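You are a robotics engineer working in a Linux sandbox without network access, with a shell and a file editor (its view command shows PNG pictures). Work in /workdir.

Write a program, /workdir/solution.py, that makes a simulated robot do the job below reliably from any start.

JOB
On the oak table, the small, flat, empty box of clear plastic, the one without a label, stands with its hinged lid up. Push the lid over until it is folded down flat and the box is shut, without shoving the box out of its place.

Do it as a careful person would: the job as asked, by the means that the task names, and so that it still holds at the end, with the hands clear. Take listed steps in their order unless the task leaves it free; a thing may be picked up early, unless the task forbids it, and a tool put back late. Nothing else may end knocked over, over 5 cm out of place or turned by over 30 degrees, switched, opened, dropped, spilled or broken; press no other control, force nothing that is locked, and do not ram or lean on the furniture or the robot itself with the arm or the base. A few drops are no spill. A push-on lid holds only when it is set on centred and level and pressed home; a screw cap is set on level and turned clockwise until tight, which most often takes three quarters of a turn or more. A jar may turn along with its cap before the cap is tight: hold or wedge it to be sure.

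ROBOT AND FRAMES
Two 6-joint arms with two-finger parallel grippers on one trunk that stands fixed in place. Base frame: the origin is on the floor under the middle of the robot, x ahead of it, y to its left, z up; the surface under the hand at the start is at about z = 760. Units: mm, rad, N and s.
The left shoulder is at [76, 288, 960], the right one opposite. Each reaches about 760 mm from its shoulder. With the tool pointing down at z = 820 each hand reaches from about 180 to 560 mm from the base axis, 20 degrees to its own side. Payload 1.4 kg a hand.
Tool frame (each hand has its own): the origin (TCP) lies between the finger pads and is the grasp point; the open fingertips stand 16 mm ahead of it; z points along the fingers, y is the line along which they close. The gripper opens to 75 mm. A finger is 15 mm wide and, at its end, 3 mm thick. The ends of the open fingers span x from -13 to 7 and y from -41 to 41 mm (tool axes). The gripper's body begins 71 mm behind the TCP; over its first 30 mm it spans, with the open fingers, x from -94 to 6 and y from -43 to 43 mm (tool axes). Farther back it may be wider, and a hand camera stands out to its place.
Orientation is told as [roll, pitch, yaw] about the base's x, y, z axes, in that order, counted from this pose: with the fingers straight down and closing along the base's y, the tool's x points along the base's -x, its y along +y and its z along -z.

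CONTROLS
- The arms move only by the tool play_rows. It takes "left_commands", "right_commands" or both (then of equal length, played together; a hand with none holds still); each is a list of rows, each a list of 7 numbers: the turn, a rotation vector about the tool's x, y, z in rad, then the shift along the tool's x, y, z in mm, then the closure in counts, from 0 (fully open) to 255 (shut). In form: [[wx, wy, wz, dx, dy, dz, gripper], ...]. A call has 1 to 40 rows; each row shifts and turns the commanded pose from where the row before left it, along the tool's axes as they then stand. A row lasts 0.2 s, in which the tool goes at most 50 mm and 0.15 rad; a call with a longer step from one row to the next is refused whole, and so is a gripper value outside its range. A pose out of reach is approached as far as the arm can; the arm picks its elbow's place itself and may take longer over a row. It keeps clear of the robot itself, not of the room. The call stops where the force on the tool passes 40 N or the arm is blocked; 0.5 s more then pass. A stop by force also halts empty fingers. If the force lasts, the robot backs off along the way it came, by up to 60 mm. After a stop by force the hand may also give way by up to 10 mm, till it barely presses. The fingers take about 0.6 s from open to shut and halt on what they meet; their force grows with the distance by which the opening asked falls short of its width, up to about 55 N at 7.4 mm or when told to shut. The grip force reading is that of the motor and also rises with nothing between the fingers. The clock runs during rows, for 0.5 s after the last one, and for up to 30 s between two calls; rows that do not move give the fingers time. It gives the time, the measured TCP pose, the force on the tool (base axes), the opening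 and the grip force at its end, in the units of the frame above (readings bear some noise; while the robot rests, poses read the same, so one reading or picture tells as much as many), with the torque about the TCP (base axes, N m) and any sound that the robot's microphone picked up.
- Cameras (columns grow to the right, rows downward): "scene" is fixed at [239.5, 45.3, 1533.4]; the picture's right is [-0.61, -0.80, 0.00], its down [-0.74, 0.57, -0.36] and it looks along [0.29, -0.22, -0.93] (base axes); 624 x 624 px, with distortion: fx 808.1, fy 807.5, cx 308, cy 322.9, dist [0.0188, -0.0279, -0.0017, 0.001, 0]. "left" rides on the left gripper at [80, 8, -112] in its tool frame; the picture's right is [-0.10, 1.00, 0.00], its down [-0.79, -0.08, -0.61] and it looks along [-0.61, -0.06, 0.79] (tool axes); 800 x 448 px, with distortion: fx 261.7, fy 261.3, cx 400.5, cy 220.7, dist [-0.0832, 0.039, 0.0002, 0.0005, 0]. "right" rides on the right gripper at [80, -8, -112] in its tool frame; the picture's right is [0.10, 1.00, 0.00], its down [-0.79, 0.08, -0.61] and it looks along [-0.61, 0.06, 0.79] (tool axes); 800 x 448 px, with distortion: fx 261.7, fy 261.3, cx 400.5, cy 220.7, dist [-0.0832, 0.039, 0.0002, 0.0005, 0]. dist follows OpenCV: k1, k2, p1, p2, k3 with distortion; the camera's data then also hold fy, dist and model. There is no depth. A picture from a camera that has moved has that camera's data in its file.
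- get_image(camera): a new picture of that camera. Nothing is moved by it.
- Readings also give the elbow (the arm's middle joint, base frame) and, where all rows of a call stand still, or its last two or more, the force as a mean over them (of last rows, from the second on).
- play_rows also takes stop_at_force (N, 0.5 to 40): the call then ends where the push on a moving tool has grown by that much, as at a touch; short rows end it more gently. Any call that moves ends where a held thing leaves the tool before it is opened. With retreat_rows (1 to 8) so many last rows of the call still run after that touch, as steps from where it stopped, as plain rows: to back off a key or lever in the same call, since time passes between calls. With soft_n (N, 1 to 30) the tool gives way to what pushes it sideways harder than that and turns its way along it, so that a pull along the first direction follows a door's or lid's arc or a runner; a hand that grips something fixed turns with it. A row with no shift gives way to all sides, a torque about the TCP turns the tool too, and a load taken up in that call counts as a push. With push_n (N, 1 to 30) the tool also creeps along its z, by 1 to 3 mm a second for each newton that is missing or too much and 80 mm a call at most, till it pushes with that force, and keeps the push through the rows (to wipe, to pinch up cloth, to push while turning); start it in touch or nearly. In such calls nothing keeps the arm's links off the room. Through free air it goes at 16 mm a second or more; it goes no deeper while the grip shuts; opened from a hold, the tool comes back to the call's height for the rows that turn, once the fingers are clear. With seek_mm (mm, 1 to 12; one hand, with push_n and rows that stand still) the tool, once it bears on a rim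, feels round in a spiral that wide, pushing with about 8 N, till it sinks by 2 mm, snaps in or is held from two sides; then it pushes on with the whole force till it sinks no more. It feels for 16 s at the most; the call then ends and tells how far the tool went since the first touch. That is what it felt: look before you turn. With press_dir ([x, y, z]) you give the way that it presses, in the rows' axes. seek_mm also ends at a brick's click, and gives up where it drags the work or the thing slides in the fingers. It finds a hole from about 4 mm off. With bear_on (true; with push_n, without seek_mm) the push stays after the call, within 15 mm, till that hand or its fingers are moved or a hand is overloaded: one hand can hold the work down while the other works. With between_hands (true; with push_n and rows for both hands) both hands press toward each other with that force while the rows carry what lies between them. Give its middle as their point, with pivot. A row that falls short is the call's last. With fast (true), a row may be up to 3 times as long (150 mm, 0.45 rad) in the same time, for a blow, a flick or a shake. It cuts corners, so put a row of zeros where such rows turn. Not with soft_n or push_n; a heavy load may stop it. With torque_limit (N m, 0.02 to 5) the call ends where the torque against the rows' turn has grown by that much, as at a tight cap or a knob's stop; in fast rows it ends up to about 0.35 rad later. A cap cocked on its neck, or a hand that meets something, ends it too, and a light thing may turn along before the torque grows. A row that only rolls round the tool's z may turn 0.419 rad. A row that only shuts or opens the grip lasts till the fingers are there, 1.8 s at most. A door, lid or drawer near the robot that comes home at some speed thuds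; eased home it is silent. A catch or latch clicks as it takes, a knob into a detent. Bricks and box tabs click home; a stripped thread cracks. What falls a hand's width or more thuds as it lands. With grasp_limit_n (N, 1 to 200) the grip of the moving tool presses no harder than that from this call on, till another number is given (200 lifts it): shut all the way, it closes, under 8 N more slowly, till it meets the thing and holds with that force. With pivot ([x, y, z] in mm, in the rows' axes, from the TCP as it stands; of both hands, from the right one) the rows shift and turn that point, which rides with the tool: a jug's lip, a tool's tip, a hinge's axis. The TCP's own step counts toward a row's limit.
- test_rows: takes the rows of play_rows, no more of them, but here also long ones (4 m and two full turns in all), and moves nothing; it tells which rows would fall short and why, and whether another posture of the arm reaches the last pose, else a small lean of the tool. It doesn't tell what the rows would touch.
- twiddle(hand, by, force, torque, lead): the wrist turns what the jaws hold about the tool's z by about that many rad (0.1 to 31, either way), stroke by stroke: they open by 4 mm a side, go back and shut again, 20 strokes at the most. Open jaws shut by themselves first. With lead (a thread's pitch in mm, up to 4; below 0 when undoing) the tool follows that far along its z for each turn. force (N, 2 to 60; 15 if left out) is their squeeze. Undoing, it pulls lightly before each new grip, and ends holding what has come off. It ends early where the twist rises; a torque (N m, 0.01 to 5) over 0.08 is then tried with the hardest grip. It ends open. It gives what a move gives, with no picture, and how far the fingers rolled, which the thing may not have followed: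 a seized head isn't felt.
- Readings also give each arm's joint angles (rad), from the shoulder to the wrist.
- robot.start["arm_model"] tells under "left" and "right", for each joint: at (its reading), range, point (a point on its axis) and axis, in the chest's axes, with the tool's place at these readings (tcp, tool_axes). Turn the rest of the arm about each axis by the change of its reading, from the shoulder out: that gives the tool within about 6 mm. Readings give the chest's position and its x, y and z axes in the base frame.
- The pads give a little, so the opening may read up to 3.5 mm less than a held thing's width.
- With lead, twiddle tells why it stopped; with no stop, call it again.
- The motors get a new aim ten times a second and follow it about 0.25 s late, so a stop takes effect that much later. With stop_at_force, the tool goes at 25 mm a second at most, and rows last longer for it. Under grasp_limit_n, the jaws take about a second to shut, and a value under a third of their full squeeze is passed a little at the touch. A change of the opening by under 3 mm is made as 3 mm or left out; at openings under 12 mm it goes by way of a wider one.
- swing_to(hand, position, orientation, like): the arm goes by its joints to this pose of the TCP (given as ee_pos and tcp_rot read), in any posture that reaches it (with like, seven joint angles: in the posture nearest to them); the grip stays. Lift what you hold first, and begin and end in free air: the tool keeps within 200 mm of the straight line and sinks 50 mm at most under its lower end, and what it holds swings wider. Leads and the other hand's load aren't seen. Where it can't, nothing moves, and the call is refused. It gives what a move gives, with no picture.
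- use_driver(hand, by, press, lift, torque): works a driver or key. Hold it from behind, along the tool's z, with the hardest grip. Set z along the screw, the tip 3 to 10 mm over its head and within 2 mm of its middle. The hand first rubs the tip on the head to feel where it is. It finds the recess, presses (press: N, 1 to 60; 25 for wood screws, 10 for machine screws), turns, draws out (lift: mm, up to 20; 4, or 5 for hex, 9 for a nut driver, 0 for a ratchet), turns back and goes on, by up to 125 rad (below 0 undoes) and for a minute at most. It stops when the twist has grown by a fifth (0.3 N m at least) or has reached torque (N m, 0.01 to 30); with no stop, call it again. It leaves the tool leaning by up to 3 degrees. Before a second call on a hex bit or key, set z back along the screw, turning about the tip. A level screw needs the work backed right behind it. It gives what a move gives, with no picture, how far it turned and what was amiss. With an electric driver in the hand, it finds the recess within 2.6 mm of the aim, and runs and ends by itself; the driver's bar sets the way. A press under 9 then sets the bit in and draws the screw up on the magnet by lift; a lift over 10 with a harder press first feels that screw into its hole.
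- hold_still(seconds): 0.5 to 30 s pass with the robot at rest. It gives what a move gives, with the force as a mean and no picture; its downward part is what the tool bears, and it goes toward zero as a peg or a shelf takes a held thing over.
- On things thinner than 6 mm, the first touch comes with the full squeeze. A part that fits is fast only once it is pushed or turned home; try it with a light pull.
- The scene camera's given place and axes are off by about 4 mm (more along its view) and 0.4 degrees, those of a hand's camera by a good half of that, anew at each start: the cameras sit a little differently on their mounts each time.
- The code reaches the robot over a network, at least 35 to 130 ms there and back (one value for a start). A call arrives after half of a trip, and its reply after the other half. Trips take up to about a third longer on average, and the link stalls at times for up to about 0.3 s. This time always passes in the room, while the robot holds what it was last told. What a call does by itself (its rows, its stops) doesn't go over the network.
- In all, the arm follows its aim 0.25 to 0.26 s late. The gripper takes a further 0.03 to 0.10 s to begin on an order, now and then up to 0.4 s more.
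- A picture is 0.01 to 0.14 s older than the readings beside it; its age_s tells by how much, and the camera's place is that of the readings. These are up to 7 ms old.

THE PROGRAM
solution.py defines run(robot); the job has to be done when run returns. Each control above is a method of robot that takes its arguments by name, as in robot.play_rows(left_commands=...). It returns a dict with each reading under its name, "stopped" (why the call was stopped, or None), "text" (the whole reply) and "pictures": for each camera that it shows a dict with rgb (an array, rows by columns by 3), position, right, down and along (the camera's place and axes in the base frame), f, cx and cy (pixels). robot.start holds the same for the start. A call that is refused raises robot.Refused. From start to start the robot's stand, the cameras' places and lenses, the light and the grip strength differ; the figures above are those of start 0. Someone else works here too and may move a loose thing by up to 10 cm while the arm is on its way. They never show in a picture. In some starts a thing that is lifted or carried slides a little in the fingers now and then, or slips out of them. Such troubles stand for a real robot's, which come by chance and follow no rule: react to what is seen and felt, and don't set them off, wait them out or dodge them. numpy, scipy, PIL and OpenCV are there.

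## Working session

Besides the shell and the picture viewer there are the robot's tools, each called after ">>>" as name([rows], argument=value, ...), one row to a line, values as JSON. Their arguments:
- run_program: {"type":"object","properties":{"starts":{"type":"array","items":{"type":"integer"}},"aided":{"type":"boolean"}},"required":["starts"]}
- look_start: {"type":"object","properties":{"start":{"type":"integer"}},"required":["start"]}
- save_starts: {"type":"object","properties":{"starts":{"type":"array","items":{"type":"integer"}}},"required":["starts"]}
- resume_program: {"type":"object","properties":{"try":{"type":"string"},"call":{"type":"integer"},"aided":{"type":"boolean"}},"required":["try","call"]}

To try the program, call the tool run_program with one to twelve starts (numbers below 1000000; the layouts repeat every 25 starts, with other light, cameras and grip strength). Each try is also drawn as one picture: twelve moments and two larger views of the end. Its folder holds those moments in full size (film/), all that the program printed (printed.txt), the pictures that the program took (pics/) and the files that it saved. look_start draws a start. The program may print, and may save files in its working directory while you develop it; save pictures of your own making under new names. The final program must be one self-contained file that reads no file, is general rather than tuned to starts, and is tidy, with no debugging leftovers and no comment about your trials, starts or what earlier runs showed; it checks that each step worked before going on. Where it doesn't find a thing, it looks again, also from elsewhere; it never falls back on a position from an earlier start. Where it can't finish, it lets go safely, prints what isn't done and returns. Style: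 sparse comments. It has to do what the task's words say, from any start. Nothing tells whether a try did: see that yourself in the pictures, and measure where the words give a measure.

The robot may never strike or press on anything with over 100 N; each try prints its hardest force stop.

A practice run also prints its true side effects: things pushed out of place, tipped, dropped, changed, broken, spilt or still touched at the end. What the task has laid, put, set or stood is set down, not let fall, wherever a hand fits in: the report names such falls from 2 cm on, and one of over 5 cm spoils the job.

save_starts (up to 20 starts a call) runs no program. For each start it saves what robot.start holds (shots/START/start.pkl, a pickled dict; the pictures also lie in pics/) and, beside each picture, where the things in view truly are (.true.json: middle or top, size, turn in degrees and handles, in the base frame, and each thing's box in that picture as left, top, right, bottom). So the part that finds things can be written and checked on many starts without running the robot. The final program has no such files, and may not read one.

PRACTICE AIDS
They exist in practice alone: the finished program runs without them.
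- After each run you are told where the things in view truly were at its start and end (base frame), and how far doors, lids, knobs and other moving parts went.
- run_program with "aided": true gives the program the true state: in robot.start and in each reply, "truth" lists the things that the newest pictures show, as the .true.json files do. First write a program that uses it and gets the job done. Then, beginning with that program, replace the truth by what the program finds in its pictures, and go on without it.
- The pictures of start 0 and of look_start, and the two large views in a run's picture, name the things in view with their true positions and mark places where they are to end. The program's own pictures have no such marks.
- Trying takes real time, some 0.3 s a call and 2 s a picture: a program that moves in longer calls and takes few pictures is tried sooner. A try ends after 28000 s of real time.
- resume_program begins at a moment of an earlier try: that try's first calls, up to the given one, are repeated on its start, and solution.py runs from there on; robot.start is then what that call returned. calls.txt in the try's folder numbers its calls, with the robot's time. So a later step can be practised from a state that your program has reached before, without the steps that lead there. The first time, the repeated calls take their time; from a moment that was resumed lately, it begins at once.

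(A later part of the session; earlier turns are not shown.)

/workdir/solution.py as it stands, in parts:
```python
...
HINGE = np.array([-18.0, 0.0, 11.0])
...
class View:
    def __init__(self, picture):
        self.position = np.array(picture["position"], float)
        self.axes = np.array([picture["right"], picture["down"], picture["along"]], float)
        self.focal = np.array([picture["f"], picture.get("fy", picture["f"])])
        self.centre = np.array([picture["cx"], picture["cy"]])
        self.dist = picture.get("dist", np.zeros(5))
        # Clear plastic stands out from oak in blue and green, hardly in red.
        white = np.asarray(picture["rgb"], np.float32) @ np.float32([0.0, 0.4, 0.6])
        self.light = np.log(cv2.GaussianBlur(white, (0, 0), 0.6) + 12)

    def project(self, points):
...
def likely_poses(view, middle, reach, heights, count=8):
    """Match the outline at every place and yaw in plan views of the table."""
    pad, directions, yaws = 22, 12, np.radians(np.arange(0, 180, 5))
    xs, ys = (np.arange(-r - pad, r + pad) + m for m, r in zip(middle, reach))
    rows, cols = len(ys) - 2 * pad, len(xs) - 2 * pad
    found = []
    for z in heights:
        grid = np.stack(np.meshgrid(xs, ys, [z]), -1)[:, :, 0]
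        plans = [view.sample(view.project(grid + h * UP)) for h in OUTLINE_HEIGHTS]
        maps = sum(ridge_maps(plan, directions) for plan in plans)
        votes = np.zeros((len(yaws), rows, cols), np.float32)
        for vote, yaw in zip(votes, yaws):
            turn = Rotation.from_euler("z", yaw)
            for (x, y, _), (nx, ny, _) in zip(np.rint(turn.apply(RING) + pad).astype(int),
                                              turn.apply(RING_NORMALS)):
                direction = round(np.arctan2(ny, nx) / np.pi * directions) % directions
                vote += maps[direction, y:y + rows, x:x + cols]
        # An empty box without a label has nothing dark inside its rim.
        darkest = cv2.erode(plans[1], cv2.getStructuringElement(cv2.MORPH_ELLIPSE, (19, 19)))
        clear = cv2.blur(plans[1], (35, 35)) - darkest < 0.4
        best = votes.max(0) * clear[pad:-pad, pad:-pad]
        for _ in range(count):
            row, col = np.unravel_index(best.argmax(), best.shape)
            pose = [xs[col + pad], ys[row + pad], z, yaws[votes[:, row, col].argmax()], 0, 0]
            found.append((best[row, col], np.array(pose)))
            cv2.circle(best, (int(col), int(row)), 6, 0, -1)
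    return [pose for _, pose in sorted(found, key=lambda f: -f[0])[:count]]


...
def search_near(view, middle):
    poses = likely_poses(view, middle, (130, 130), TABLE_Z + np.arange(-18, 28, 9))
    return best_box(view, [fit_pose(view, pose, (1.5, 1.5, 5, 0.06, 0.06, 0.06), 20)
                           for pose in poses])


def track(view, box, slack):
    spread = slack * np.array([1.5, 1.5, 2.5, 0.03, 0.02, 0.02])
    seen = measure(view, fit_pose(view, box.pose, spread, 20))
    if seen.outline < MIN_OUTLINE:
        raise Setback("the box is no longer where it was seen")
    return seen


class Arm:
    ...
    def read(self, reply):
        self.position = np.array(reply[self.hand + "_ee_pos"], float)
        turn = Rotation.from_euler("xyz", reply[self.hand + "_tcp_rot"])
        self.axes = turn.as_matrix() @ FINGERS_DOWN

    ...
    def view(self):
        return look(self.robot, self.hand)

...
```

View /workdir/m1.png

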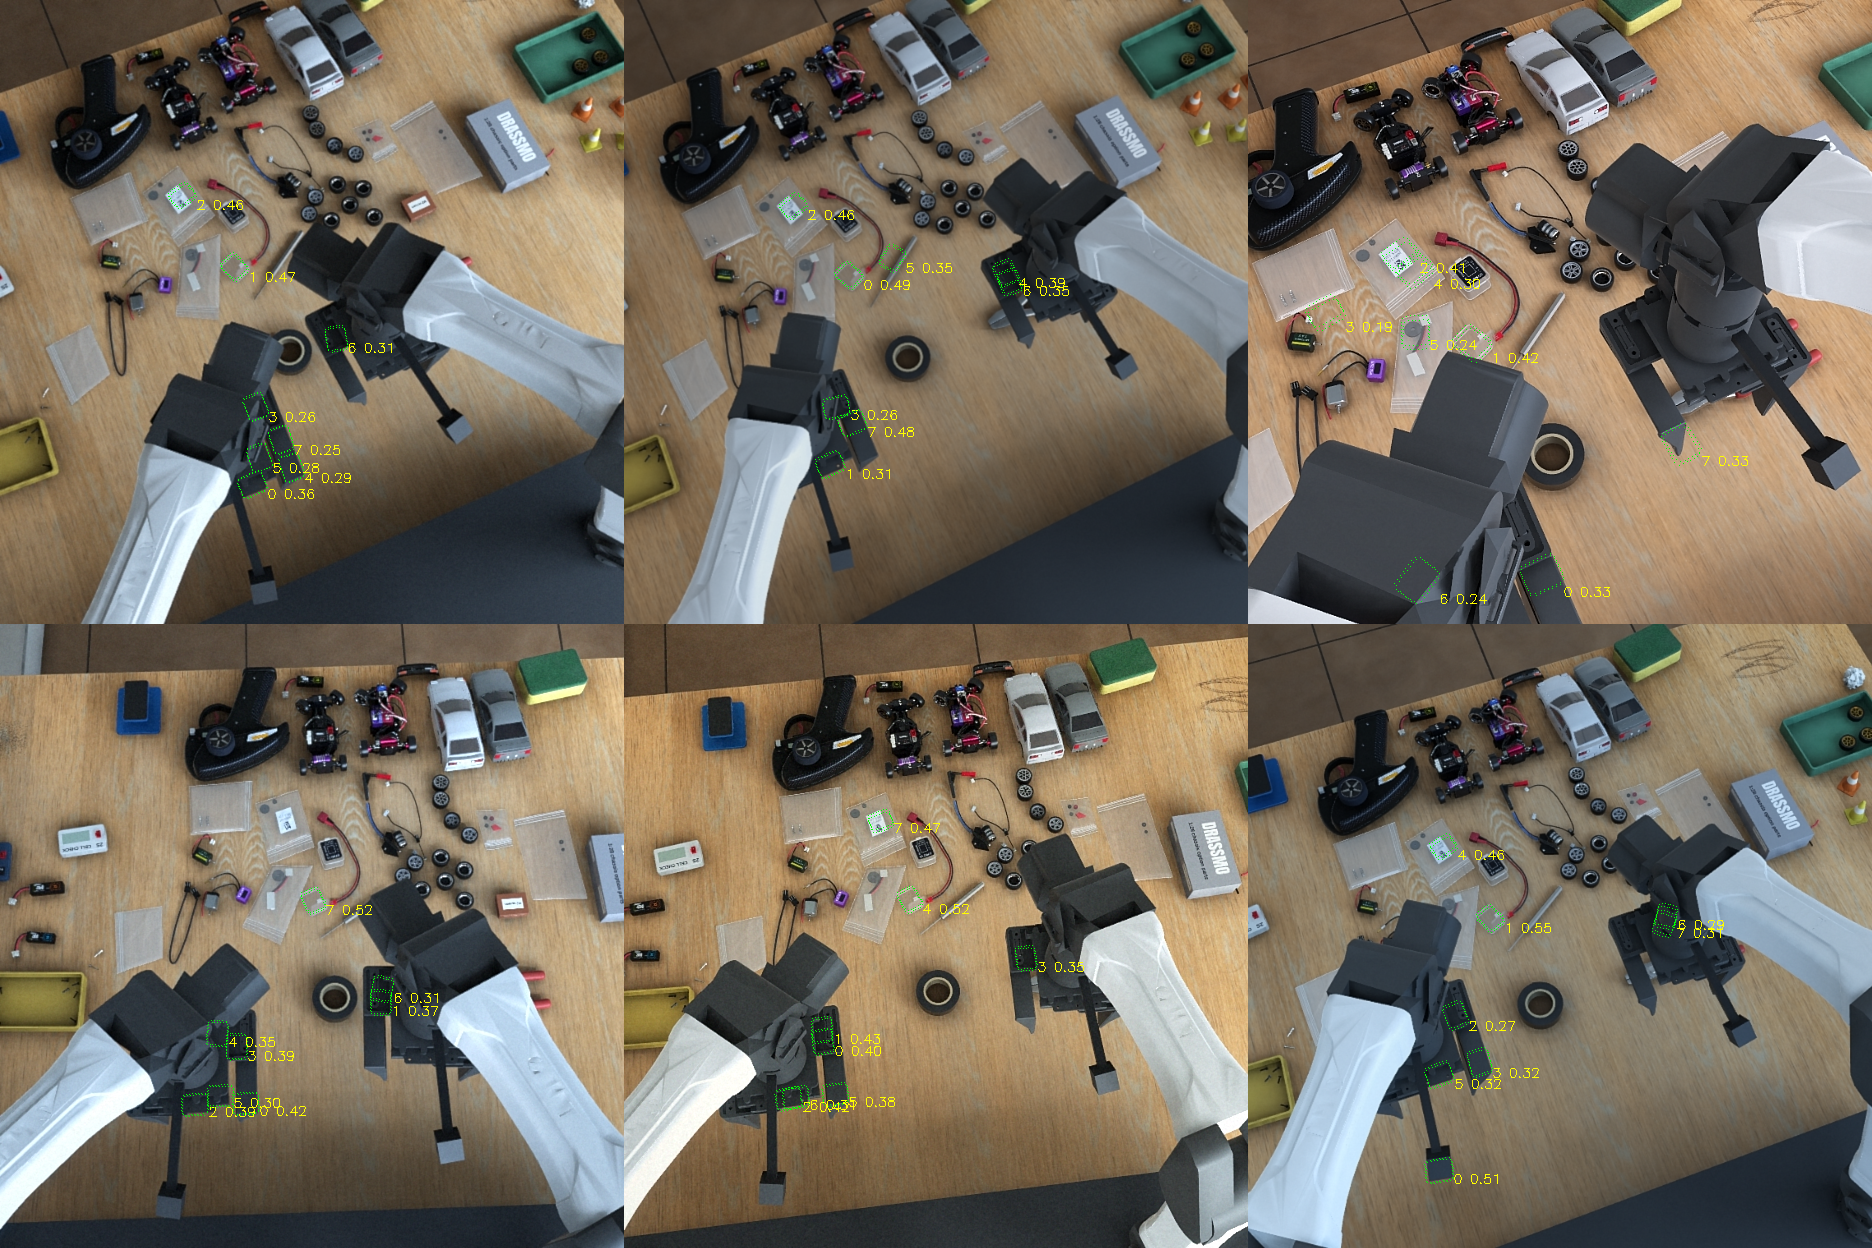

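```bash
cd /workdir; python3 - <<'E'
s=open('solution.py').read()
s=s.replace('''        white = np.asarray(picture["rgb"], np.float32) @ np.float32([0.0, 0.4, 0.6])
        self.light = np.log(cv2.GaussianBlur(white, (0, 0), 0.6) + 12)
''','''        rgb = np.asarray(picture["rgb"], np.float32)
        self.light = np.log(cv2.GaussianBlur(rgb @ np.float32([0, 0.4, 0.6]), (0, 0), 0.6) + 12)
        warmth = rgb[..., 0] - rgb[..., 2]
        self.oak = np.median(self.light[warmth >= np.percentile(warmth, 70)])
''')
s=s.replace('''        clear = cv2.blur(plans[1], (35, 35)) - darkest < 0.4
''','''        clear = darkest > np.maximum(cv2.blur(plans[1], (35, 35)), view.oak) - 0.35
''')
open('solution.py','w').write(s)
E
cat > t8.py <<'E'
from solution import *
import pickle,time
np.set_printoptions(precision=1,suppress=True,linewidth=200)
D=pickle.load(open('fits.pkl','rb'))
for d in D:
    v=View(d[2]); t=time.time()
    try:
        b=search_near(v,d[3][:2]+[40,-60]) if d[1]==1 else track(v,b,1.3 if d[1] in(2,3,10) else .7)
    except Setback as e: print(d[:2],e); continue
    e=b.pose-d[3]
    if d[1] in(1,10) or b.lid is None or abs(b.lid-d[5])>2 or np.abs(e[:3]).max()>1.2: print(d[:2],e[:3],np.degrees(e[3:]),'%.2f %.2f'%(b.outline,b.tab),b.lid,d[5],round(time.time()-t,1))
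E
(python3 t6.py > o6.txt &  python3 t8.py; wait; cat o6.txt)
```

```text
(1, 1) [ 2.9 -0.6 -3.7] [-0.8 -3.6  0.3] 0.54 0.20 83.5 90.0 2.2
(1, 2) [ 1.  -0.1 -1.2] [-0.4 -1.1 -0.2] 0.51 0.23 87.0 90.0 0.1
(1, 4) [ 0.3 -0.1 -0.4] [ 0.4 -0.3 -0.2] 0.60 0.05 None 90.0 0.1
(1, 7) [ 0.2 -0.1 -0.3] [-0.1 -0.2 -0.3] 0.59 0.06 None 88.5 0.1
(1, 8) [-0.1 -0.  -0.1] [-0.2  0.6 -0.6] 0.61 0.05 None 81.3 0.1
(1, 9) the box is no longer where it was seen
(1, 10) the box is no longer where it was seen
(2, 1) [ 0.4 -0.  -0.4] [-0.1 -0.1  0.6] 0.56 0.21 89.5 90.0 2.2
(2, 10) [ 1.  -0.1 -1.2] [-0.2 -0.6 -0.1] 0.62 0.25 -0.5 -0.0 0.2
(3, 1) [ 1.3 -0.2 -1.6] [-0.4 -0.3  0.5] 0.55 0.21 89.0 90.0 2.6
(3, 8) [ 0.2 -0.1 -0.2] [-0.  -0.2 -0.1] 0.59 0.16 5.0 7.6 0.2
(3, 10) [ 0.5 -0.  -0.5] [ 0.3 -0.1 -0.2] 0.61 0.24 -0.5 -0.0 0.2
(4, 1) [ 2.  -0.1 -2.6] [ 0.9 -0.8  0.6] 0.61 0.22 88.0 90.0 1.8
(4, 8) [-0.1  0.1 -0. ] [0.  0.4 0.1] 0.58 0.20 4.0 6.5 0.1
(4, 10) [ 0.8 -0.1 -1. ] [-0.7 -0.4  0.1] 0.63 0.22 0.0 -0.0 0.1
(5, 1) [ 1.7 -0.2 -2.1] [-0.2 -0.9  1. ] 0.50 0.20 87.5 90.0 1.7
(5, 7) [ 0.2 -0.  -0.2] [ 0.3 -0.4  0.2] 0.55 0.20 2.5 5.7 0.1
(5, 10) [ 0.4 -0.  -0.4] [ 0.5 -0.2 -0.2] 0.56 0.22 -0.5 -0.0 0.1
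(6, 1) [ 2.  -0.1 -2.5] [ 0.8 -1.2  0.7] 0.55 0.22 87.5 90.0 1.6
(6, 5) [ 1.3 -0.2 -1.5] [ 1.6 -1.2  0.5] 0.48 0.23 49.5 48.9 0.1
(6, 10) [ 0.4 -0.1 -0.5] [ 0.  -0.2  0.1] 0.62 0.23 0.0 -0.0 0.1
(7, 1) [ 1.3 -0.1 -1.6] [-0.1 -0.8  0.3] 0.61 0.22 88.0 90.0 1.8
(7, 7) [-0.2 -0.1  0. ] [-1.4  1.  -0.1] 0.56 0.19 3.5 7.5 0.1
(7, 10) [-0.   0.   0.1] [-0.2  0.2 -0.1] 0.66 0.24 -0.5 -0.0 0.1
(8, 1) [ 1.2 -0.2 -1.7] [-0.1 -0.4  0.5] 0.55 0.21 88.5 90.0 1.6
(8, 4) [ 0.3 -0.  -0.4] [-0.5 -0.1  0. ] 0.62 0.05 None 90.0 0.1
(8, 5) [ 0.3 -0.1 -0.3] [ 0.3 -0.2  0. ] 0.63 0.01 None 64.1 0.1
(8, 6) [ 0.1 -0.  -0.1] [-0.2 -0.1  0. ] 0.62 0.12 36.5 40.9 0.1
(8, 10) [ 0.   0.  -0.1] [-0.5  0.2 -0. ] 0.62 0.13 5.0 7.9 0.1
(9, 1) [ 0.1 -0.  -0.2] [-0.2  0.1  0.3] 0.56 0.21 89.5 90.0 2.0
(9, 10) [ 0.2  0.  -0.2] [-0.1  0.  -0.1] 0.64 0.22 0.0 -0.0 0.1
(10, 1) [ 0.7 -0.  -0.7] [-0.3 -0.5  0.9] 0.57 0.22 86.0 90.0 2.1
(10, 2) [ 1.4 -0.2 -1.5] [-0.7 -1.2 -0.7] 0.57 0.24 88.0 90.0 0.1
(10, 10) [ 0.8 -0.2 -1.1] [-0.7 -0.6 -0.5] 0.62 0.22 0.0 -0.0 0.1
(11, 1) [ 1.1 -0.1 -1.5] [ 0.2 -0.6 -0.2] 0.60 0.23 89.0 90.0 2.1
(11, 10) [-0.2  0.1  0.2] [0.  0.3 0.2] 0.66 0.26 -0.5 -0.0 0.1
(12, 1) [ 1.8 -0.2 -2.1] [-0.2 -0.7  0.3] 0.48 0.18 89.5 90.0 2.1
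(12, 10) [-0.3  0.   0.2] [-0.9  0.4  0. ] 0.53 0.24 -0.5 -0.0 0.1
2 0.11 ok  1909 [0] true 0.47 0.13 90.5 | flip 0.47 0.04 None | other 0.46 0.04 None
20 0.17 BAD 1532 [0] true 0.43 0.05 None | flip 0.43 0.18 33.0 | other 0.19 0.20 103.0
22 0.2 ok  1561 [0] true 0.58 0.16 91.5 | flip 0.58 0.04 None | other 0.33 0.31 102.5
29 0.15 ok  1902 [0] true 0.54 0.15 90.5 | flip 0.54 0.05 None | other 0.50 0.05 None
45 0.14 ok  1894 [0] true 0.49 0.15 90.5 | flip 0.49 0.03 None | other 0.46 0.04 None
49 0.14 ok  1555 [0, 7] true 0.42 0.18 89.5 | flip 0.42 0.02 None | other 0.41 0.04 None
51 0.17 ok  1875 [0] true 0.51 0.18 90.0 | flip 0.51 0.04 None | other 0.35 0.29 162.5
61 0.17 ok  1930 [0, 6] true 0.59 0.14 91.0 | flip 0.59 0.15 30.0 | other 0.52 0.06 None
81 0.12 ok  1903 [0] true 0.52 0.16 90.5 | flip 0.52 0.03 None | other 0.53 0.03 None
84 0.16 ok  1921 [0] true 0.52 0.14 91.5 | flip 0.52 0.04 None | other 0.48 0.04 None
99 0.43 BAD 1547 [0, 3, 5] true 0.64 0.08 None | flip 0.64 0.08 None | other 0.22 0.08 None
```

```bash
cd /workdir; cp solution.py clean.py; cat > hooks.py <<'E'


import pickle
np.set_printoptions(precision=1,suppress=True,linewidth=200)
_LOG=[];_TXT=[];_cur={}
_view=Arm.view
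def view(self):
    _cur['arm']=self; return _view(self)
Arm.view=view
_read=Arm.read
def read(self,r):
    _read(self,r); self.F=np.array(r[self.hand+'_ft_force']); self.t=r['time_s']; self.q=np.array(r[self.hand+'_joint angles'])
    for l in r['text'].split('\n'):
        if not l.startswith(('left','right','time','chest')): _TXT.append('   >> '+l)
Arm.read=read
def _wrap(name):
    f=globals()[name]
    def g(view,*a):
        b=f(view,*a); arm=_cur.get('arm')
        if b is None: _TXT.append(name+' None'); return b
        s='%s %s %s o%.2f lid %s t%.2f'%(name,b.pose[:3],np.degrees(b.pose[3:]),b.outline,b.lid,b.tab)
        if name!='search_scene':
            tb=(arm.tip-b.pose[:3])@Rotation.from_euler('zyx',b.pose[3:]).as_matrix()-HINGE
            s+=' %s t=%.1f tip %s lag %s lean %.0f q4 %.2f'%(arm.hand,arm.t,tb,arm.position-arm.aim,np.degrees(np.arccos(-arm.aim_axes[2,2])),arm.q[3])
        _TXT.append(s+_cur.get('truth','')); return b
    globals()[name]=g
for _n in ('track','search_near','search_scene'): _wrap(_n)
def look(robot,camera):
    o=robot.get_image(camera=camera); _cur['truth']=''
    for t in o.get('truth',[]):
        if t['name']=='flat parts box lid': _cur['truth']=' TRUE %s %s'%(t['pivot'],t['now'])
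    return View(o['pictures'][camera])
_run=run
def run(robot):
    try: _run(robot)
    finally: open('trace.txt','w').write('\n'.join(_TXT)+'\n')
E
cat clean.py hooks.py > solution.py
```

```text
(no output)
```

>>> run_program(starts=[1,8,99,45])

```text
start 1: the program ran to its end; ended at 50 s after 42 calls; force stops 0; side effects: none; picture: runs/008_start1/film.png
truly, at the start (base frame, mm): flat parts box lid middle [575.0, 26.0, 789.0], turned to 90.0 degrees (shut 0.0, open 170.0); insulating tape middle [445.0, 10.0, 769.0], turned 90.0 degrees; pliers middle [453.0, -198.0, 768.0], turned 94.0 degrees; black cap screw middle [428.0, 369.0, 766.0], turned 88.0 degrees; servo extension lead middle [559.0, 223.0, 761.0]; black cap screw middle [465.0, 368.0, 766.0], turned 88.0 degrees; black cap screw middle [480.0, 369.0, 766.0], turned 88.0 degrees; corner zip bag middle [545.0, 285.0, 761.0], turned 90.0 degrees; long silver screw middle [505.0, 346.0, 762.0], turned 90.0 degrees; black cap screw middle [471.0, 382.0, 766.0], turned 88.0 degrees; silver can motor middle [597.0, 180.0, 767.0], turned -10.0 degrees; black cap screw middle [485.0, 384.0, 766.0], turned 88.0 degrees; long silver screw middle [526.0, 340.0, 762.0], turned 90.0 degrees; bare-ended red wire middle [598.0, 192.0, 762.0]; purple speed controller middle [606.0, 134.0, 765.0], turned 62.0 degrees; fan bag middle [593.0, 85.0, 762.0], turned 90.0 degrees
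truly, at the end (base frame, mm): flat parts box lid middle [594.0, 34.0, 773.0], turned to -0.0 degrees (shut 0.0, open 170.0); black cap screw middle [428.0, 369.0, 766.0], turned 88.0 degrees; pliers middle [453.0, -198.0, 768.0], turned 94.0 degrees; black cap screw middle [465.0, 368.0, 766.0], turned 88.0 degrees; black cap screw middle [471.0, 382.0, 766.0], turned 88.0 degrees; black cap screw middle [480.0, 369.0, 766.0], turned 88.0 degrees; parts tray middle [455.0, 420.0, 770.0], turned 88.0 degrees; black cap screw middle [485.0, 384.0, 766.0], turned 88.0 degrees; long silver screw middle [505.0, 346.0, 762.0], turned 90.0 degrees; long silver screw middle [526.0, 340.0, 762.0], turned 90.0 degrees; corner zip bag middle [545.0, 285.0, 761.0], turned 90.0 degrees; brown screw carton lid middle [575.0, -248.0, 773.0], turned 93.0 degrees; servo extension lead middle [559.0, 223.0, 761.0]; brown screw carton middle [575.0, -248.0, 768.0], turned 93.0 degrees; 300 mAh battery pack middle [550.0, 422.0, 765.0], turned 84.0 degrees; deep-dish wheel middle [586.0, -183.0, 765.0], turned 100.0 degrees
truly, parts that move: flat parts box lid turns from 0 (shut) to 170 (open) degrees: 90 at the start, -0 to 90 on the way, -0 at the end; labelled parts box lid turns from 0 (shut) to 170 (open) degrees: -0 at the start, -0 to -0 on the way, -0 at the end
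The box is shut.

start 8: the program ran to its end; ended at 49 s after 44 calls; force stops 0; side effects: none; picture: runs/008_start8/film.png
truly, at the start (base frame, mm): flat parts box lid middle [575.0, -25.0, 789.0], turned to 90.0 degrees (shut 0.0, open 170.0); pliers middle [453.0, -249.0, 768.0], turned 94.0 degrees; insulating tape middle [445.0, -40.0, 769.0], turned 90.0 degrees; deep-dish wheel middle [586.0, -233.0, 765.0], turned 100.0 degrees; brown screw carton lid middle [575.0, -298.0, 773.0], turned 93.0 degrees; brown screw carton middle [575.0, -298.0, 768.0], turned 93.0 degrees; deep-dish wheel middle [605.0, -173.0, 765.0], turned -11.0 degrees; silver hex driver middle [574.0, -76.0, 763.0], turned 90.0 degrees; deep-dish wheel middle [617.0, -208.0, 765.0], turned -48.0 degrees; grey-spoked wheel middle [628.0, -147.0, 764.0], turned 63.0 degrees; small red plug middle [591.0, -44.0, 762.0], turned 105.0 degrees; deep-dish wheel middle [634.0, -237.0, 765.0], turned -122.0 degrees; long silver screw middle [505.0, 296.0, 762.0], turned 90.0 degrees; servo extension lead middle [559.0, 173.0, 761.0]; corner zip bag middle [545.0, 235.0, 761.0], turned 90.0 degrees; long silver screw middle [526.0, 290.0, 762.0], turned 90.0 degrees
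truly, at the end (base frame, mm): flat parts box lid middle [595.0, -16.0, 773.0], turned to -0.0 degrees (shut 0.0, open 170.0); pliers middle [453.0, -249.0, 768.0], turned 94.0 degrees; parts tray middle [455.0, 370.0, 770.0], turned 88.0 degrees; long silver screw middle [505.0, 296.0, 762.0], turned 90.0 degrees; long silver screw middle [526.0, 290.0, 762.0], turned 90.0 degrees; hex driver middle [420.0, 540.0, 766.0], turned 94.0 degrees; corner zip bag middle [545.0, 235.0, 761.0], turned 90.0 degrees; brown screw carton lid middle [575.0, -298.0, 773.0], turned 93.0 degrees; insulating tape middle [445.0, -40.0, 769.0], turned 90.0 degrees; 300 mAh battery pack middle [550.0, 372.0, 765.0], turned 84.0 degrees; brown screw carton middle [575.0, -298.0, 768.0], turned 93.0 degrees; servo extension lead middle [559.0, 173.0, 761.0]; deep-dish wheel middle [586.0, -233.0, 765.0], turned 100.0 degrees; deep-dish wheel middle [605.0, -173.0, 765.0], turned -11.0 degrees; deep-dish wheel middle [617.0, -208.0, 765.0], turned -48.0 degrees; bare-ended red wire middle [598.0, 142.0, 762.0]
truly, parts that move: flat parts box lid turns from 0 (shut) to 170 (open) degrees: 90 at the start, -0 to 90 on the way, -0 at the end; labelled parts box lid turns from 0 (shut) to 170 (open) degrees: -0 at the start, -0 to -0 on the way, -0 at the end
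The box is shut.

start 99: the program ran to its end; ended at 66 s after 55 calls; force stops 0; side effects: none; picture: runs/008_start99/film.png
truly, at the start (base frame, mm): flat parts box lid middle [575.0, -25.0, 789.0], turned to 90.0 degrees (shut 0.0, open 170.0); insulating tape middle [445.0, -40.0, 769.0], turned 90.0 degrees; pliers middle [453.0, -249.0, 768.0], turned 94.0 degrees; servo extension lead middle [559.0, 173.0, 761.0]; corner zip bag middle [545.0, 235.0, 761.0], turned 90.0 degrees; long silver screw middle [505.0, 296.0, 762.0], turned 90.0 degrees; black cap screw middle [471.0, 331.0, 766.0], turned 88.0 degrees; long silver screw middle [526.0, 290.0, 762.0], turned 90.0 degrees; black cap screw middle [485.0, 334.0, 766.0], turned 88.0 degrees; silver hex driver middle [574.0, -76.0, 763.0], turned 90.0 degrees; silver can motor middle [597.0, 130.0, 767.0], turned -10.0 degrees; deep-dish wheel middle [586.0, -233.0, 765.0], turned 100.0 degrees; bare-ended red wire middle [598.0, 142.0, 762.0]; deep-dish wheel middle [605.0, -173.0, 765.0], turned -11.0 degrees; parts tray middle [455.0, 370.0, 770.0], turned 88.0 degrees; purple speed controller middle [606.0, 84.0, 765.0], turned 62.0 degrees
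truly, at the end (base frame, mm): flat parts box lid middle [593.0, -16.0, 773.0], turned to -0.0 degrees (shut 0.0, open 170.0); pliers middle [453.0, -249.0, 768.0], turned 94.0 degrees; parts tray middle [455.0, 370.0, 770.0], turned 88.0 degrees; black cap screw middle [471.0, 331.0, 766.0], turned 88.0 degrees; black cap screw middle [485.0, 334.0, 766.0], turned 88.0 degrees; long silver screw middle [505.0, 296.0, 762.0], turned 90.0 degrees; black cap screw middle [474.0, 422.0, 766.0], turned 88.0 degrees; long silver screw middle [526.0, 290.0, 762.0], turned 90.0 degrees; hex driver middle [420.0, 540.0, 766.0], turned 94.0 degrees; corner zip bag middle [545.0, 235.0, 761.0], turned 90.0 degrees; 300 mAh pack plug middle [528.0, 406.0, 763.0], turned -168.0 degrees; 300 mAh battery pack middle [550.0, 372.0, 765.0], turned 84.0 degrees; insulating tape middle [445.0, -40.0, 769.0], turned 90.0 degrees; brown screw carton lid middle [575.0, -298.0, 773.0], turned 93.0 degrees; red battery lead middle [546.0, 401.0, 764.0]; brown screw carton middle [575.0, -298.0, 768.0], turned 93.0 degrees
truly, parts that move: flat parts box lid turns from 0 (shut) to 170 (open) degrees: 90 at the start, -0 to 90 on the way, -0 at the end; labelled parts box lid turns from 0 (shut) to 170 (open) degrees: -0 at the start, -0 to -0 on the way, -0 at the end
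The box is shut.

start 45: the program ran to its end; ended at 70 s after 55 calls; force stops 0; side effects: none; picture: runs/008_start45/film.png
truly, at the start (base frame, mm): flat parts box lid middle [575.0, -25.0, 789.0], turned to 90.0 degrees (shut 0.0, open 170.0); pliers middle [453.0, -249.0, 768.0], turned 94.0 degrees; insulating tape middle [445.0, -40.0, 769.0], turned 90.0 degrees; deep-dish wheel middle [586.0, -233.0, 765.0], turned 100.0 degrees; brown screw carton lid middle [575.0, -298.0, 773.0], turned 93.0 degrees; brown screw carton middle [575.0, -298.0, 768.0], turned 93.0 degrees; deep-dish wheel middle [605.0, -173.0, 765.0], turned -11.0 degrees; silver hex driver middle [574.0, -76.0, 763.0], turned 90.0 degrees; deep-dish wheel middle [617.0, -208.0, 765.0], turned -48.0 degrees; servo extension lead middle [559.0, 173.0, 761.0]; grey-spoked wheel middle [628.0, -147.0, 764.0], turned 63.0 degrees; deep-dish wheel middle [634.0, -237.0, 765.0], turned -122.0 degrees; corner zip bag middle [545.0, 235.0, 761.0], turned 90.0 degrees; small red plug middle [591.0, -44.0, 762.0], turned 105.0 degrees; grey-spoked wheel middle [649.0, -167.0, 764.0], turned 26.0 degrees; deep-dish wheel middle [655.0, -204.0, 765.0], turned -85.0 degrees
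truly, at the end (base frame, mm): flat parts box lid middle [593.0, -17.0, 773.0], turned to -0.0 degrees (shut 0.0, open 170.0); pliers middle [453.0, -249.0, 768.0], turned 94.0 degrees; parts tray middle [455.0, 370.0, 770.0], turned 88.0 degrees; hex driver middle [420.0, 540.0, 766.0], turned 94.0 degrees; corner zip bag middle [545.0, 235.0, 761.0], turned 90.0 degrees; 300 mAh pack plug middle [528.0, 406.0, 763.0], turned -168.0 degrees; insulating tape middle [445.0, -40.0, 769.0], turned 90.0 degrees; 300 mAh battery pack middle [550.0, 372.0, 765.0], turned 84.0 degrees; brown screw carton lid middle [575.0, -298.0, 773.0], turned 93.0 degrees; brown screw carton middle [575.0, -298.0, 768.0], turned 93.0 degrees; servo extension lead middle [559.0, 173.0, 761.0]; deep-dish wheel middle [586.0, -233.0, 765.0], turned 100.0 degrees; deep-dish wheel middle [605.0, -173.0, 765.0], turned -11.0 degrees; deep-dish wheel middle [617.0, -208.0, 765.0], turned -48.0 degrees; bare-ended red wire middle [598.0, 142.0, 762.0]; silver can motor middle [597.0, 130.0, 767.0], turned -10.0 degrees
truly, parts that move: flat parts box lid turns from 0 (shut) to 170 (open) degrees: 90 at the start, -0 to 90 on the way, -0 at the end; labelled parts box lid turns from 0 (shut) to 170 (open) degrees: -0 at the start, -0 to -0 on the way, -0 at the end
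Backing off: the fingertip does not get to its place.
The box is shut.
```

```bash
cd /workdir && cat clean.py
```

```text
"""Fold down the lid of the small clear box with the tip of one shut gripper.

The box is found by the two bright outlines of its foot and rim, the lid's angle by its
white catch tab. The hand camera measures both relative to the fingertip, which takes
the arm's own pose error out of the push.
"""
from collections import namedtuple

import cv2
import numpy as np
from scipy.ndimage import gaussian_filter1d
from scipy.optimize import least_squares
from scipy.spatial.transform import Rotation

UP = np.array([0.0, 0.0, 1.0])
TABLE_Z = 760.0

# Box frame: origin under its middle, x from the hinge to the catch. Millimetres.
LENGTH, WIDTH, CORNER = 34.0, 27.7, 5.0
OUTLINE_HEIGHTS = (0.5, 10.4)
HINGE = np.array([-18.0, 0.0, 11.0])
LID_LENGTH = 36.0
LID_ANGLES = np.arange(-8.0, 171.0, 0.5)
SHUT_ANGLE, WIDEST_ANGLE = 1.5, 140.0
MIN_OUTLINE, MIN_TAB = 0.25, 0.09
LINE_REACH = 2.2

# Places of the fingertip, as (ahead of, above) the hinge.
OVERVIEW, HOVER, INSPECT = (-25, 95), (-24, 58), (16, 40)
ARC = ((-10, 27), (2, 27), (12, 24), (20, 16), (23, 10))
PRESS_STEP, PRESS_STEPS, PRESS_EXTRA = 2.0, 10, 2
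MAX_SLIDE = 6.0

FINGERTIP = np.array([4.0, 0.0, 16.0])
HAND_CAMERA = np.array([80.0, 0.0, -112.0])
FINGERS_DOWN = np.diag([-1.0, 1.0, -1.0])
ATTEMPTS = 5

# pose is x, y, z, yaw and two small tilts; lid is in degrees, None where the tab isn't seen.
Box = namedtuple("Box", "pose outline lid tab")


class Setback(Exception):
    pass


def unit(angle):
    return np.array([np.cos(angle), np.sin(angle), 0.0])


class View:
    def __init__(self, picture):
        self.position = np.array(picture["position"], float)
        self.axes = np.array([picture["right"], picture["down"], picture["along"]], float)
        self.focal = np.array([picture["f"], picture.get("fy", picture["f"])])
        self.centre = np.array([picture["cx"], picture["cy"]])
        self.dist = picture.get("dist", np.zeros(5))
        # Clear plastic stands out from oak in blue and green, hardly in red.
        rgb = np.asarray(picture["rgb"], np.float32)
        self.light = np.log(cv2.GaussianBlur(rgb @ np.float32([0, 0.4, 0.6]), (0, 0), 0.6) + 12)
        warmth = rgb[..., 0] - rgb[..., 2]
        self.oak = np.median(self.light[warmth >= np.percentile(warmth, 70)])

    def project(self, points):
        q = (points - self.position) @ self.axes.T
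        x, y = (np.clip(q[..., i] / np.maximum(q[..., 2], 1.0), -3, 3) for i in (0, 1))
        k1, k2, p1, p2, k3 = self.dist
        r2 = np.minimum(x * x + y * y, 1.5 * np.sum((self.centre / self.focal) ** 2))
        gain = 1 + r2 * (k1 + r2 * (k2 + r2 * k3))
        return self.centre + self.focal * np.stack(
            [x * gain + 2 * p1 * x * y + p2 * (r2 + 2 * x * x),
             y * gain + 2 * p2 * x * y + p1 * (r2 + 2 * y * y)], -1)

    def sample(self, pixels):
        return cv2.remap(self.light, pixels.astype(np.float32), None, cv2.INTER_LINEAR)

    def pixels_per_mm(self, point):
        return self.focal[0] / max((point - self.position) @ self.axes[2], 1.0)


def look(robot, camera):
    return View(robot.get_image(camera=camera)["pictures"][camera])


def rounded_outline(spacing):
    points, normals = [], []
    half = np.array([LENGTH / 2 - CORNER, WIDTH / 2 - CORNER, 0.0])
    for side in range(4):
        out, along = unit(side * np.pi / 2), unit((side + 1) * np.pi / 2)
        for s in np.linspace(-1, 1, round(2 * abs(half @ along) / spacing) + 1):
            points.append(half * (out + s * along) + CORNER * out)
            normals.append(out)
        for s in (1 / 3, 2 / 3):
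            normals.append(unit((side + s) * np.pi / 2))
            points.append(half * (out + along) + CORNER * normals[-1])
    return np.array(points), np.array(normals)


RING, RING_NORMALS = rounded_outline(2.0)
EDGES = np.vstack([RING + height * UP for height in OUTLINE_HEIGHTS])
EDGE_TANGENTS = np.tile(np.cross(RING_NORMALS, UP), (2, 1))


def to_base(pose, points):
    axes = Rotation.from_euler("zyx", pose[..., 3:]).as_matrix()
    return points @ np.swapaxes(axes, -1, -2) + pose[..., None, :3]


def from_hinge(pose, place):
    return to_base(pose, HINGE + [[place[0], 0.0, place[1]]])[0]


def crosswise(ways):
    return ways[..., ::-1] * [1, -1] / (np.linalg.norm(ways, axis=-1, keepdims=True) + 1e-9)


def ridge(middle, one_side, other_side):
    """How much a place looks like a thin bright line on a ground that isn't dark."""
    high, low = np.maximum(one_side, other_side), np.minimum(one_side, other_side)
    rise = middle - 0.75 * high - 0.25 * low
    return rise / (np.abs(rise) + 0.06) * np.clip(3 - 4 * np.abs(middle - low), 0, 1)


def outline_score(view, poses):
    pixels = view.project(to_base(poses, EDGES))
    across = crosswise(view.project(to_base(poses, EDGES + 0.1 * EDGE_TANGENTS)) - pixels)
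    # Where foot and rim blur into one band, the ground is sampled beyond both.
    gap = np.sum((np.roll(pixels, len(RING), -2) - pixels) * across, -1, keepdims=True)
    gap *= np.abs(gap) < 5
    sides = [np.minimum(view.sample(pixels + s * across * LINE_REACH),
                        view.sample(pixels + s * across * (LINE_REACH + np.maximum(s * gap, 0))))
             for s in (-1, 1)]
    return ridge(view.sample(pixels), *sides).mean(-1)


def fit_pose(view, pose, spread, rounds):
    """Cross-entropy search round a pose; height is varied along the line of sight."""
    rng = np.random.default_rng(0)
    sight = pose[:3] - view.position
    basis = np.diag(np.array(spread, float))
    basis[2, :3] = spread[2] * sight / abs(sight[2])
    mean, cov = np.zeros(6), np.eye(6)
    for _ in range(rounds):
        draws = rng.multivariate_normal(mean, cov, 160)
        merit = outline_score(view, pose + draws @ basis) - 0.002 * (draws ** 2).sum(1)
        best = draws[np.argsort(-merit)[:20]]
        cov = 0.3 * cov + 0.7 * (best - mean).T @ (best - mean) / len(best)
        mean = best.mean(0)
    return pose + mean @ basis


def measure(view, pose):
    """The box at this pose, with the lid's angle read from the tab along its arc."""
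    turn = np.radians(LID_ANGLES)
    tabs = HINGE + LID_LENGTH * np.stack([np.cos(turn), 0 * turn, np.sin(turn)], -1)
    pixels = view.project(to_base(pose, tabs))
    along = view.project(to_base(pose, tabs + [0, 1, 0])) - pixels
    across = crosswise(along) * view.pixels_per_mm(pose[:3] + 25 * UP)
    floor = np.percentile(view.sample(view.project(to_base(pose[None], EDGES))), 30) - 0.2

    def patch(alongs, acrosses):
        a, b = (grid.reshape(-1, 1, 1) for grid in np.meshgrid(alongs, acrosses))
        return np.maximum(view.sample(pixels + a * along + b * across), floor).mean(0)

    span, thickness = np.linspace(-2.5, 2.5, 5), (-1, 0, 1)
    around = np.array([patch(span, (3.5 * s, 4.5 * s)) for s in (-1, 1)]
                      + [patch((6 * s, 7.5 * s), thickness) for s in (-1, 1)])
    contrast = patch(span, thickness) - 0.75 * around.max(0) - 0.25 * np.median(around, 0)
    contrast = gaussian_filter1d(contrast, 3)
    lid = LID_ANGLES[contrast.argmax()] if contrast.max() > MIN_TAB else None
    return Box(pose, outline_score(view, pose[None])[0], lid, contrast.max())


def ridge_maps(plan, directions):
    def beside(step):
        return np.minimum(*(cv2.warpAffine(plan, np.c_[np.eye(2), n * step[:2]], plan.shape[::-1])
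                            for n in (1, 2)))

    steps = [LINE_REACH * unit(k * np.pi / directions) for k in range(directions)]
    ridges = [np.maximum(ridge(plan, beside(step), beside(-step)), -0.1) for step in steps]
    return np.array([cv2.GaussianBlur(r, (0, 0), 0.8) for r in ridges])


def likely_poses(view, middle, reach, heights, count=8):
    """Match the outline at every place and yaw in plan views of the table."""
    pad, directions, yaws = 22, 12, np.radians(np.arange(0, 180, 5))
    xs, ys = (np.arange(-r - pad, r + pad) + m for m, r in zip(middle, reach))
    rows, cols = len(ys) - 2 * pad, len(xs) - 2 * pad
    found = []
    for z in heights:
        grid = np.stack(np.meshgrid(xs, ys, [z]), -1)[:, :, 0]
        plans = [view.sample(view.project(grid + h * UP)) for h in OUTLINE_HEIGHTS]
        maps = sum(ridge_maps(plan, directions) for plan in plans)
        votes = np.zeros((len(yaws), rows, cols), np.float32)
        for vote, yaw in zip(votes, yaws):
            turn = Rotation.from_euler("z", yaw)
            for (x, y, _), (nx, ny, _) in zip(np.rint(turn.apply(RING) + pad).astype(int),
                                              turn.apply(RING_NORMALS)):
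                direction = round(np.arctan2(ny, nx) / np.pi * directions) % directions
                vote += maps[direction, y:y + rows, x:x + cols]
        # An empty box without a label has nothing dark inside its rim.
        darkest = cv2.erode(plans[1], cv2.getStructuringElement(cv2.MORPH_ELLIPSE, (19, 19)))
        clear = darkest > np.maximum(cv2.blur(plans[1], (35, 35)), view.oak) - 0.35
        best = votes.max(0) * clear[pad:-pad, pad:-pad]
        for _ in range(count):
            row, col = np.unravel_index(best.argmax(), best.shape)
            pose = [xs[col + pad], ys[row + pad], z, yaws[votes[:, row, col].argmax()], 0, 0]
            found.append((best[row, col], np.array(pose)))
            cv2.circle(best, (int(col), int(row)), 6, 0, -1)
    return [pose for _, pose in sorted(found, key=lambda f: -f[0])[:count]]


def likeness(box):
    upright = box.lid is not None and abs(box.lid - 90) < 15
    return box.outline + 0.6 * min(box.tab, 0.25) + 0.05 * upright


def best_box(view, poses):
    boxes = [measure(view, pose + [0, 0, 0, flip, 0, 0]) for pose in poses for flip in (0, np.pi)]
    boxes = [box for box in boxes if box.outline > MIN_OUTLINE]
    return max(boxes, key=likeness, default=None)


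def search_scene(view):
    poses = likely_poses(view, (500, 0), (260, 400), [TABLE_Z])
    return best_box(view, [fit_pose(view, pose, (1, 1, 0, 0.05, 0, 0), 8) for pose in poses])


def search_near(view, middle):
    poses = likely_poses(view, middle, (130, 130), TABLE_Z + np.arange(-18, 28, 9))
    return best_box(view, [fit_pose(view, pose, (1.5, 1.5, 5, 0.06, 0.06, 0.06), 20)
                           for pose in poses])


def track(view, box, slack):
    spread = slack * np.array([1.5, 1.5, 2.5, 0.03, 0.02, 0.02])
    seen = measure(view, fit_pose(view, box.pose, spread, 20))
    if seen.outline < MIN_OUTLINE:
        raise Setback("the box is no longer where it was seen")
    return seen


class Arm:
    def __init__(self, robot, hand):
        self.robot, self.hand = robot, hand
        self.model = {key: np.array(value) for key, value in robot.start["arm_model"][hand].items()}
        self.chest = np.array(robot.start["chest position"])
        self.shoulder = self.chest + self.model["point"][0]
        self.parked = False
        self.read(robot.start)
        self.aim, self.aim_axes = self.position, self.axes

    def read(self, reply):
        self.position = np.array(reply[self.hand + "_ee_pos"], float)
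        turn = Rotation.from_euler("xyz", reply[self.hand + "_tcp_rot"])
        self.axes = turn.as_matrix() @ FINGERS_DOWN

    @property
    def tip(self):
        return self.position + self.axes @ FINGERTIP

    def view(self):
        return look(self.robot, self.hand)

    def heading(self, point):
        return np.arctan2(point[1] - self.shoulder[1], point[0] - self.shoulder[0])

    def move(self, position, axes, step):
        shift = position - self.aim
        turn = Rotation.from_matrix(self.aim_axes.T @ axes).as_rotvec()
        count = int(max(np.linalg.norm(shift) / step, np.linalg.norm(turn) / 0.12)) + 1
        rows = []
        for i in range(count):
            frame = self.aim_axes @ Rotation.from_rotvec(turn * i / count).as_matrix()
            rows.append((np.r_[turn, shift @ frame] / count).tolist() + [255])
        rows.append([0.0] * 6 + [255])
        self.aim, self.aim_axes, self.parked = position, axes, False
        for first in range(0, len(rows), 40):
            reply = self.robot.play_rows(**{self.hand + "_commands": rows[first:first + 40]})
            self.read(reply)
            if reply["stopped"]:
                self.aim, self.aim_axes = self.position, self.axes
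                raise Setback(f"the {self.hand} arm was stopped: {reply['stopped']}")

    def shift(self, by, step):
        self.move(self.aim + by, self.aim_axes, step)

    def tip_to(self, point, step):
        """Shift by what the tip still lacks, which makes up for the sag of the joints."""
        self.shift(point - self.tip, step)

    def travel(self, point, axes):
        self.move(point - axes @ FINGERTIP, axes, 25)

    def park(self):
        if self.parked:
            return
        if self.tip[2] < TABLE_Z + 90:
            self.shift((TABLE_Z + 110 - self.tip[2]) * UP, 10)
        self.move(np.array([280.0, np.copysign(280.0, self.shoulder[1]), 980.0]), FINGERS_DOWN, 30)
        self.parked = True

    def leaning(self, point, yaw, lean):
        """Tool axes with this yaw, the fingers leaning away from the shoulder."""
        tilt = Rotation.from_rotvec(lean * unit(self.heading(point) - np.pi / 2))
        return (tilt * Rotation.from_euler("z", yaw)).as_matrix() @ FINGERS_DOWN

    def reaches(self, point, axes):
        model = self.model
        joints = np.flatnonzero(np.ptp(model["range"], axis=1) > 0)
        low, high = (model["range"][joints] + [0.1, -0.1]).T

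        def miss(angles):
            tcp, tool = model["tcp"], model["tool_axes"].T
            for j, angle in zip(joints[::-1], angles[::-1]):
                turn = cv2.Rodrigues(model["axis"][j] * (angle - model["at"][j]))[0]
                tcp, tool = model["point"][j] + turn @ (tcp - model["point"][j]), turn @ tool
            return np.r_[self.chest + tcp + tool @ FINGERTIP - point, 150 * (tool - axes).ravel()]

        fit = least_squares(miss, np.clip(model["at"][joints], low, high), bounds=(low, high),
                            max_nfev=40)
        return np.linalg.norm(fit.fun) < 1


def choose_posture(arms, pose):
    """The reachable posture that leans least, with the camera seeing the lid from the side."""
    options = []
    for arm in arms:
        askew = np.arccos(np.cos(arm.heading(pose) - pose[3]))
        for lean in np.radians(np.arange(25, 61, 5)):
            for side in (-1, 1):
                axes = arm.leaning(pose, pose[3] + side * np.pi / 2, lean)
                camera = axes @ (HAND_CAMERA - FINGERTIP)
                outboard = axes[1, 0] * arm.shoulder[1] > 0
                if camera[2] > 40:
                    options.append((lean + 0.4 * askew + 0.2 * outboard, arm, axes))
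    for _, arm, axes in sorted(options, key=lambda option: option[0]):
        spare = 12 * unit(arm.heading(pose))
        if all(arm.reaches(from_hinge(pose, place) + spare, axes)
               for place in (ARC[-1], INSPECT, OVERVIEW)):
            return arm, axes
    raise Setback("the box is out of reach")


def bring(arms, arm, point, axes):
    for other in arms:
        if other is not arm:
            other.park()
    arm.travel(point, axes)


def survey(arms):
    for arm in arms:
        side = np.sign(arm.shoulder[1])
        for x, y in ((540, 40), (540, 190), (400, 190), (400, 40)):
            point = np.array([x, side * y, TABLE_Z + 120])
            bring(arms, arm, point, arm.leaning(point, arm.heading(point) + side * np.pi / 2, 0.5))
            box = search_near(arm.view(), point + [30, -30 * side, 0])
            if box and box.lid is not None:
                return box
    raise Setback("the box was not found")


def approach(arms, box):
    """Bring a hand over the box and find it in that hand's camera, following it if it has moved."""
    for _ in range(3):
        arm, axes = choose_posture(arms, box.pose)
        for offset in (0, 40):
            aside = -offset * axes[:, 0] * [1, 1, 0]
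            bring(arms, arm, from_hinge(box.pose, OVERVIEW) + aside, axes)
            seen = search_near(arm.view(), box.pose)
            if seen and seen.lid is not None:
                break
        else:
            raise Setback("the hand camera does not show the box")
        change, box = seen.pose - box.pose, seen
        if np.linalg.norm(change[:2]) < 30 and np.cos(change[3]) > 0.95:
            return arm, box
    raise Setback("the box does not stay in one place")


def settle(arm, box, place):
    """Steer the fingertip to a place in free air by what the hand camera shows."""
    for _ in range(4):
        arm.tip_to(from_hinge(box.pose, place), 8)
        box = track(arm.view(), box, 1.3)
        miss = np.linalg.norm(from_hinge(box.pose, place) - arm.tip)
        if miss < 3:
            break
    if miss > 6:
        raise Setback("the fingertip does not get to its place")
    return box


def fold(arm, box):
    if box.lid is None or box.lid > WIDEST_ANGLE:
        raise Setback("the lid is not seen standing up")
    edge = LID_LENGTH * unit(np.radians(max(box.lid, 90)))
    if edge[0] < -5:
        box = settle(arm, box, (HOVER[0] + edge[0], HOVER[1]))
    home = box = settle(arm, box, (HOVER[0] + edge[0], edge[1] - 8))
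    for place in ARC:
        arm.tip_to(from_hinge(box.pose, place), 2.5)
        box = track(arm.view(), box, 0.7)
        if np.linalg.norm((box.pose - home.pose)[:2]) > MAX_SLIDE:
            raise Setback("the box began to slide")
        if box.lid is not None and box.lid > np.degrees(np.arctan2(place[1], place[0])) + 20:
            raise Setback("the lid does not follow the fingertip")
    return box


def is_shut(box):
    return box.lid is not None and box.lid <= SHUT_ANGLE


def press(arm, box):
    # A soft arm that presses straight down creeps outward, so the press slants inward.
    way = -UP - 0.25 * unit(arm.heading(box.pose))
    before, shut_steps = arm.aim, 0
    for _ in range(PRESS_STEPS):
        arm.shift(PRESS_STEP * way, 2.5)
        box = track(arm.view(), box, 0.7)
        shut_steps += is_shut(box)
        if shut_steps > PRESS_EXTRA:
            break
    arm.move(before + 6 * UP, arm.aim_axes, 3)
    return box


def shut_box(arms, box):
    arm, box = approach(arms, box)
    box = press(arm, fold(arm, settle(arm, box, HOVER)))
    arm.tip_to(from_hinge(box.pose, INSPECT), 6)
    if not is_shut(track(arm.view(), box, 1.3)):
        raise Setback("the lid is not seen lying flat")


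def withdraw(robot, arms):
    for arm in arms:
        try:
            arm.park()
        except (Setback, robot.Refused) as trouble:
            print(f"The {arm.hand} hand is not fully withdrawn: {trouble}")


def run(robot):
    arms = [Arm(robot, "right"), Arm(robot, "left")]
    outcome = "Not done: the box is not shut."
    for attempt in range(ATTEMPTS):
        withdraw(robot, arms)
        try:
            from_scene = search_scene(look(robot, "scene")) if attempt != ATTEMPTS // 2 else None
            shut_box(arms, from_scene or survey(arms))
        except Setback as trouble:
            print(f"Backing off: {trouble}.")
        except robot.Refused as trouble:
            print(f"A call was refused: {trouble}")
        else:
            outcome = "The box is shut."
            break
    withdraw(robot, arms)
    print(outcome)
```

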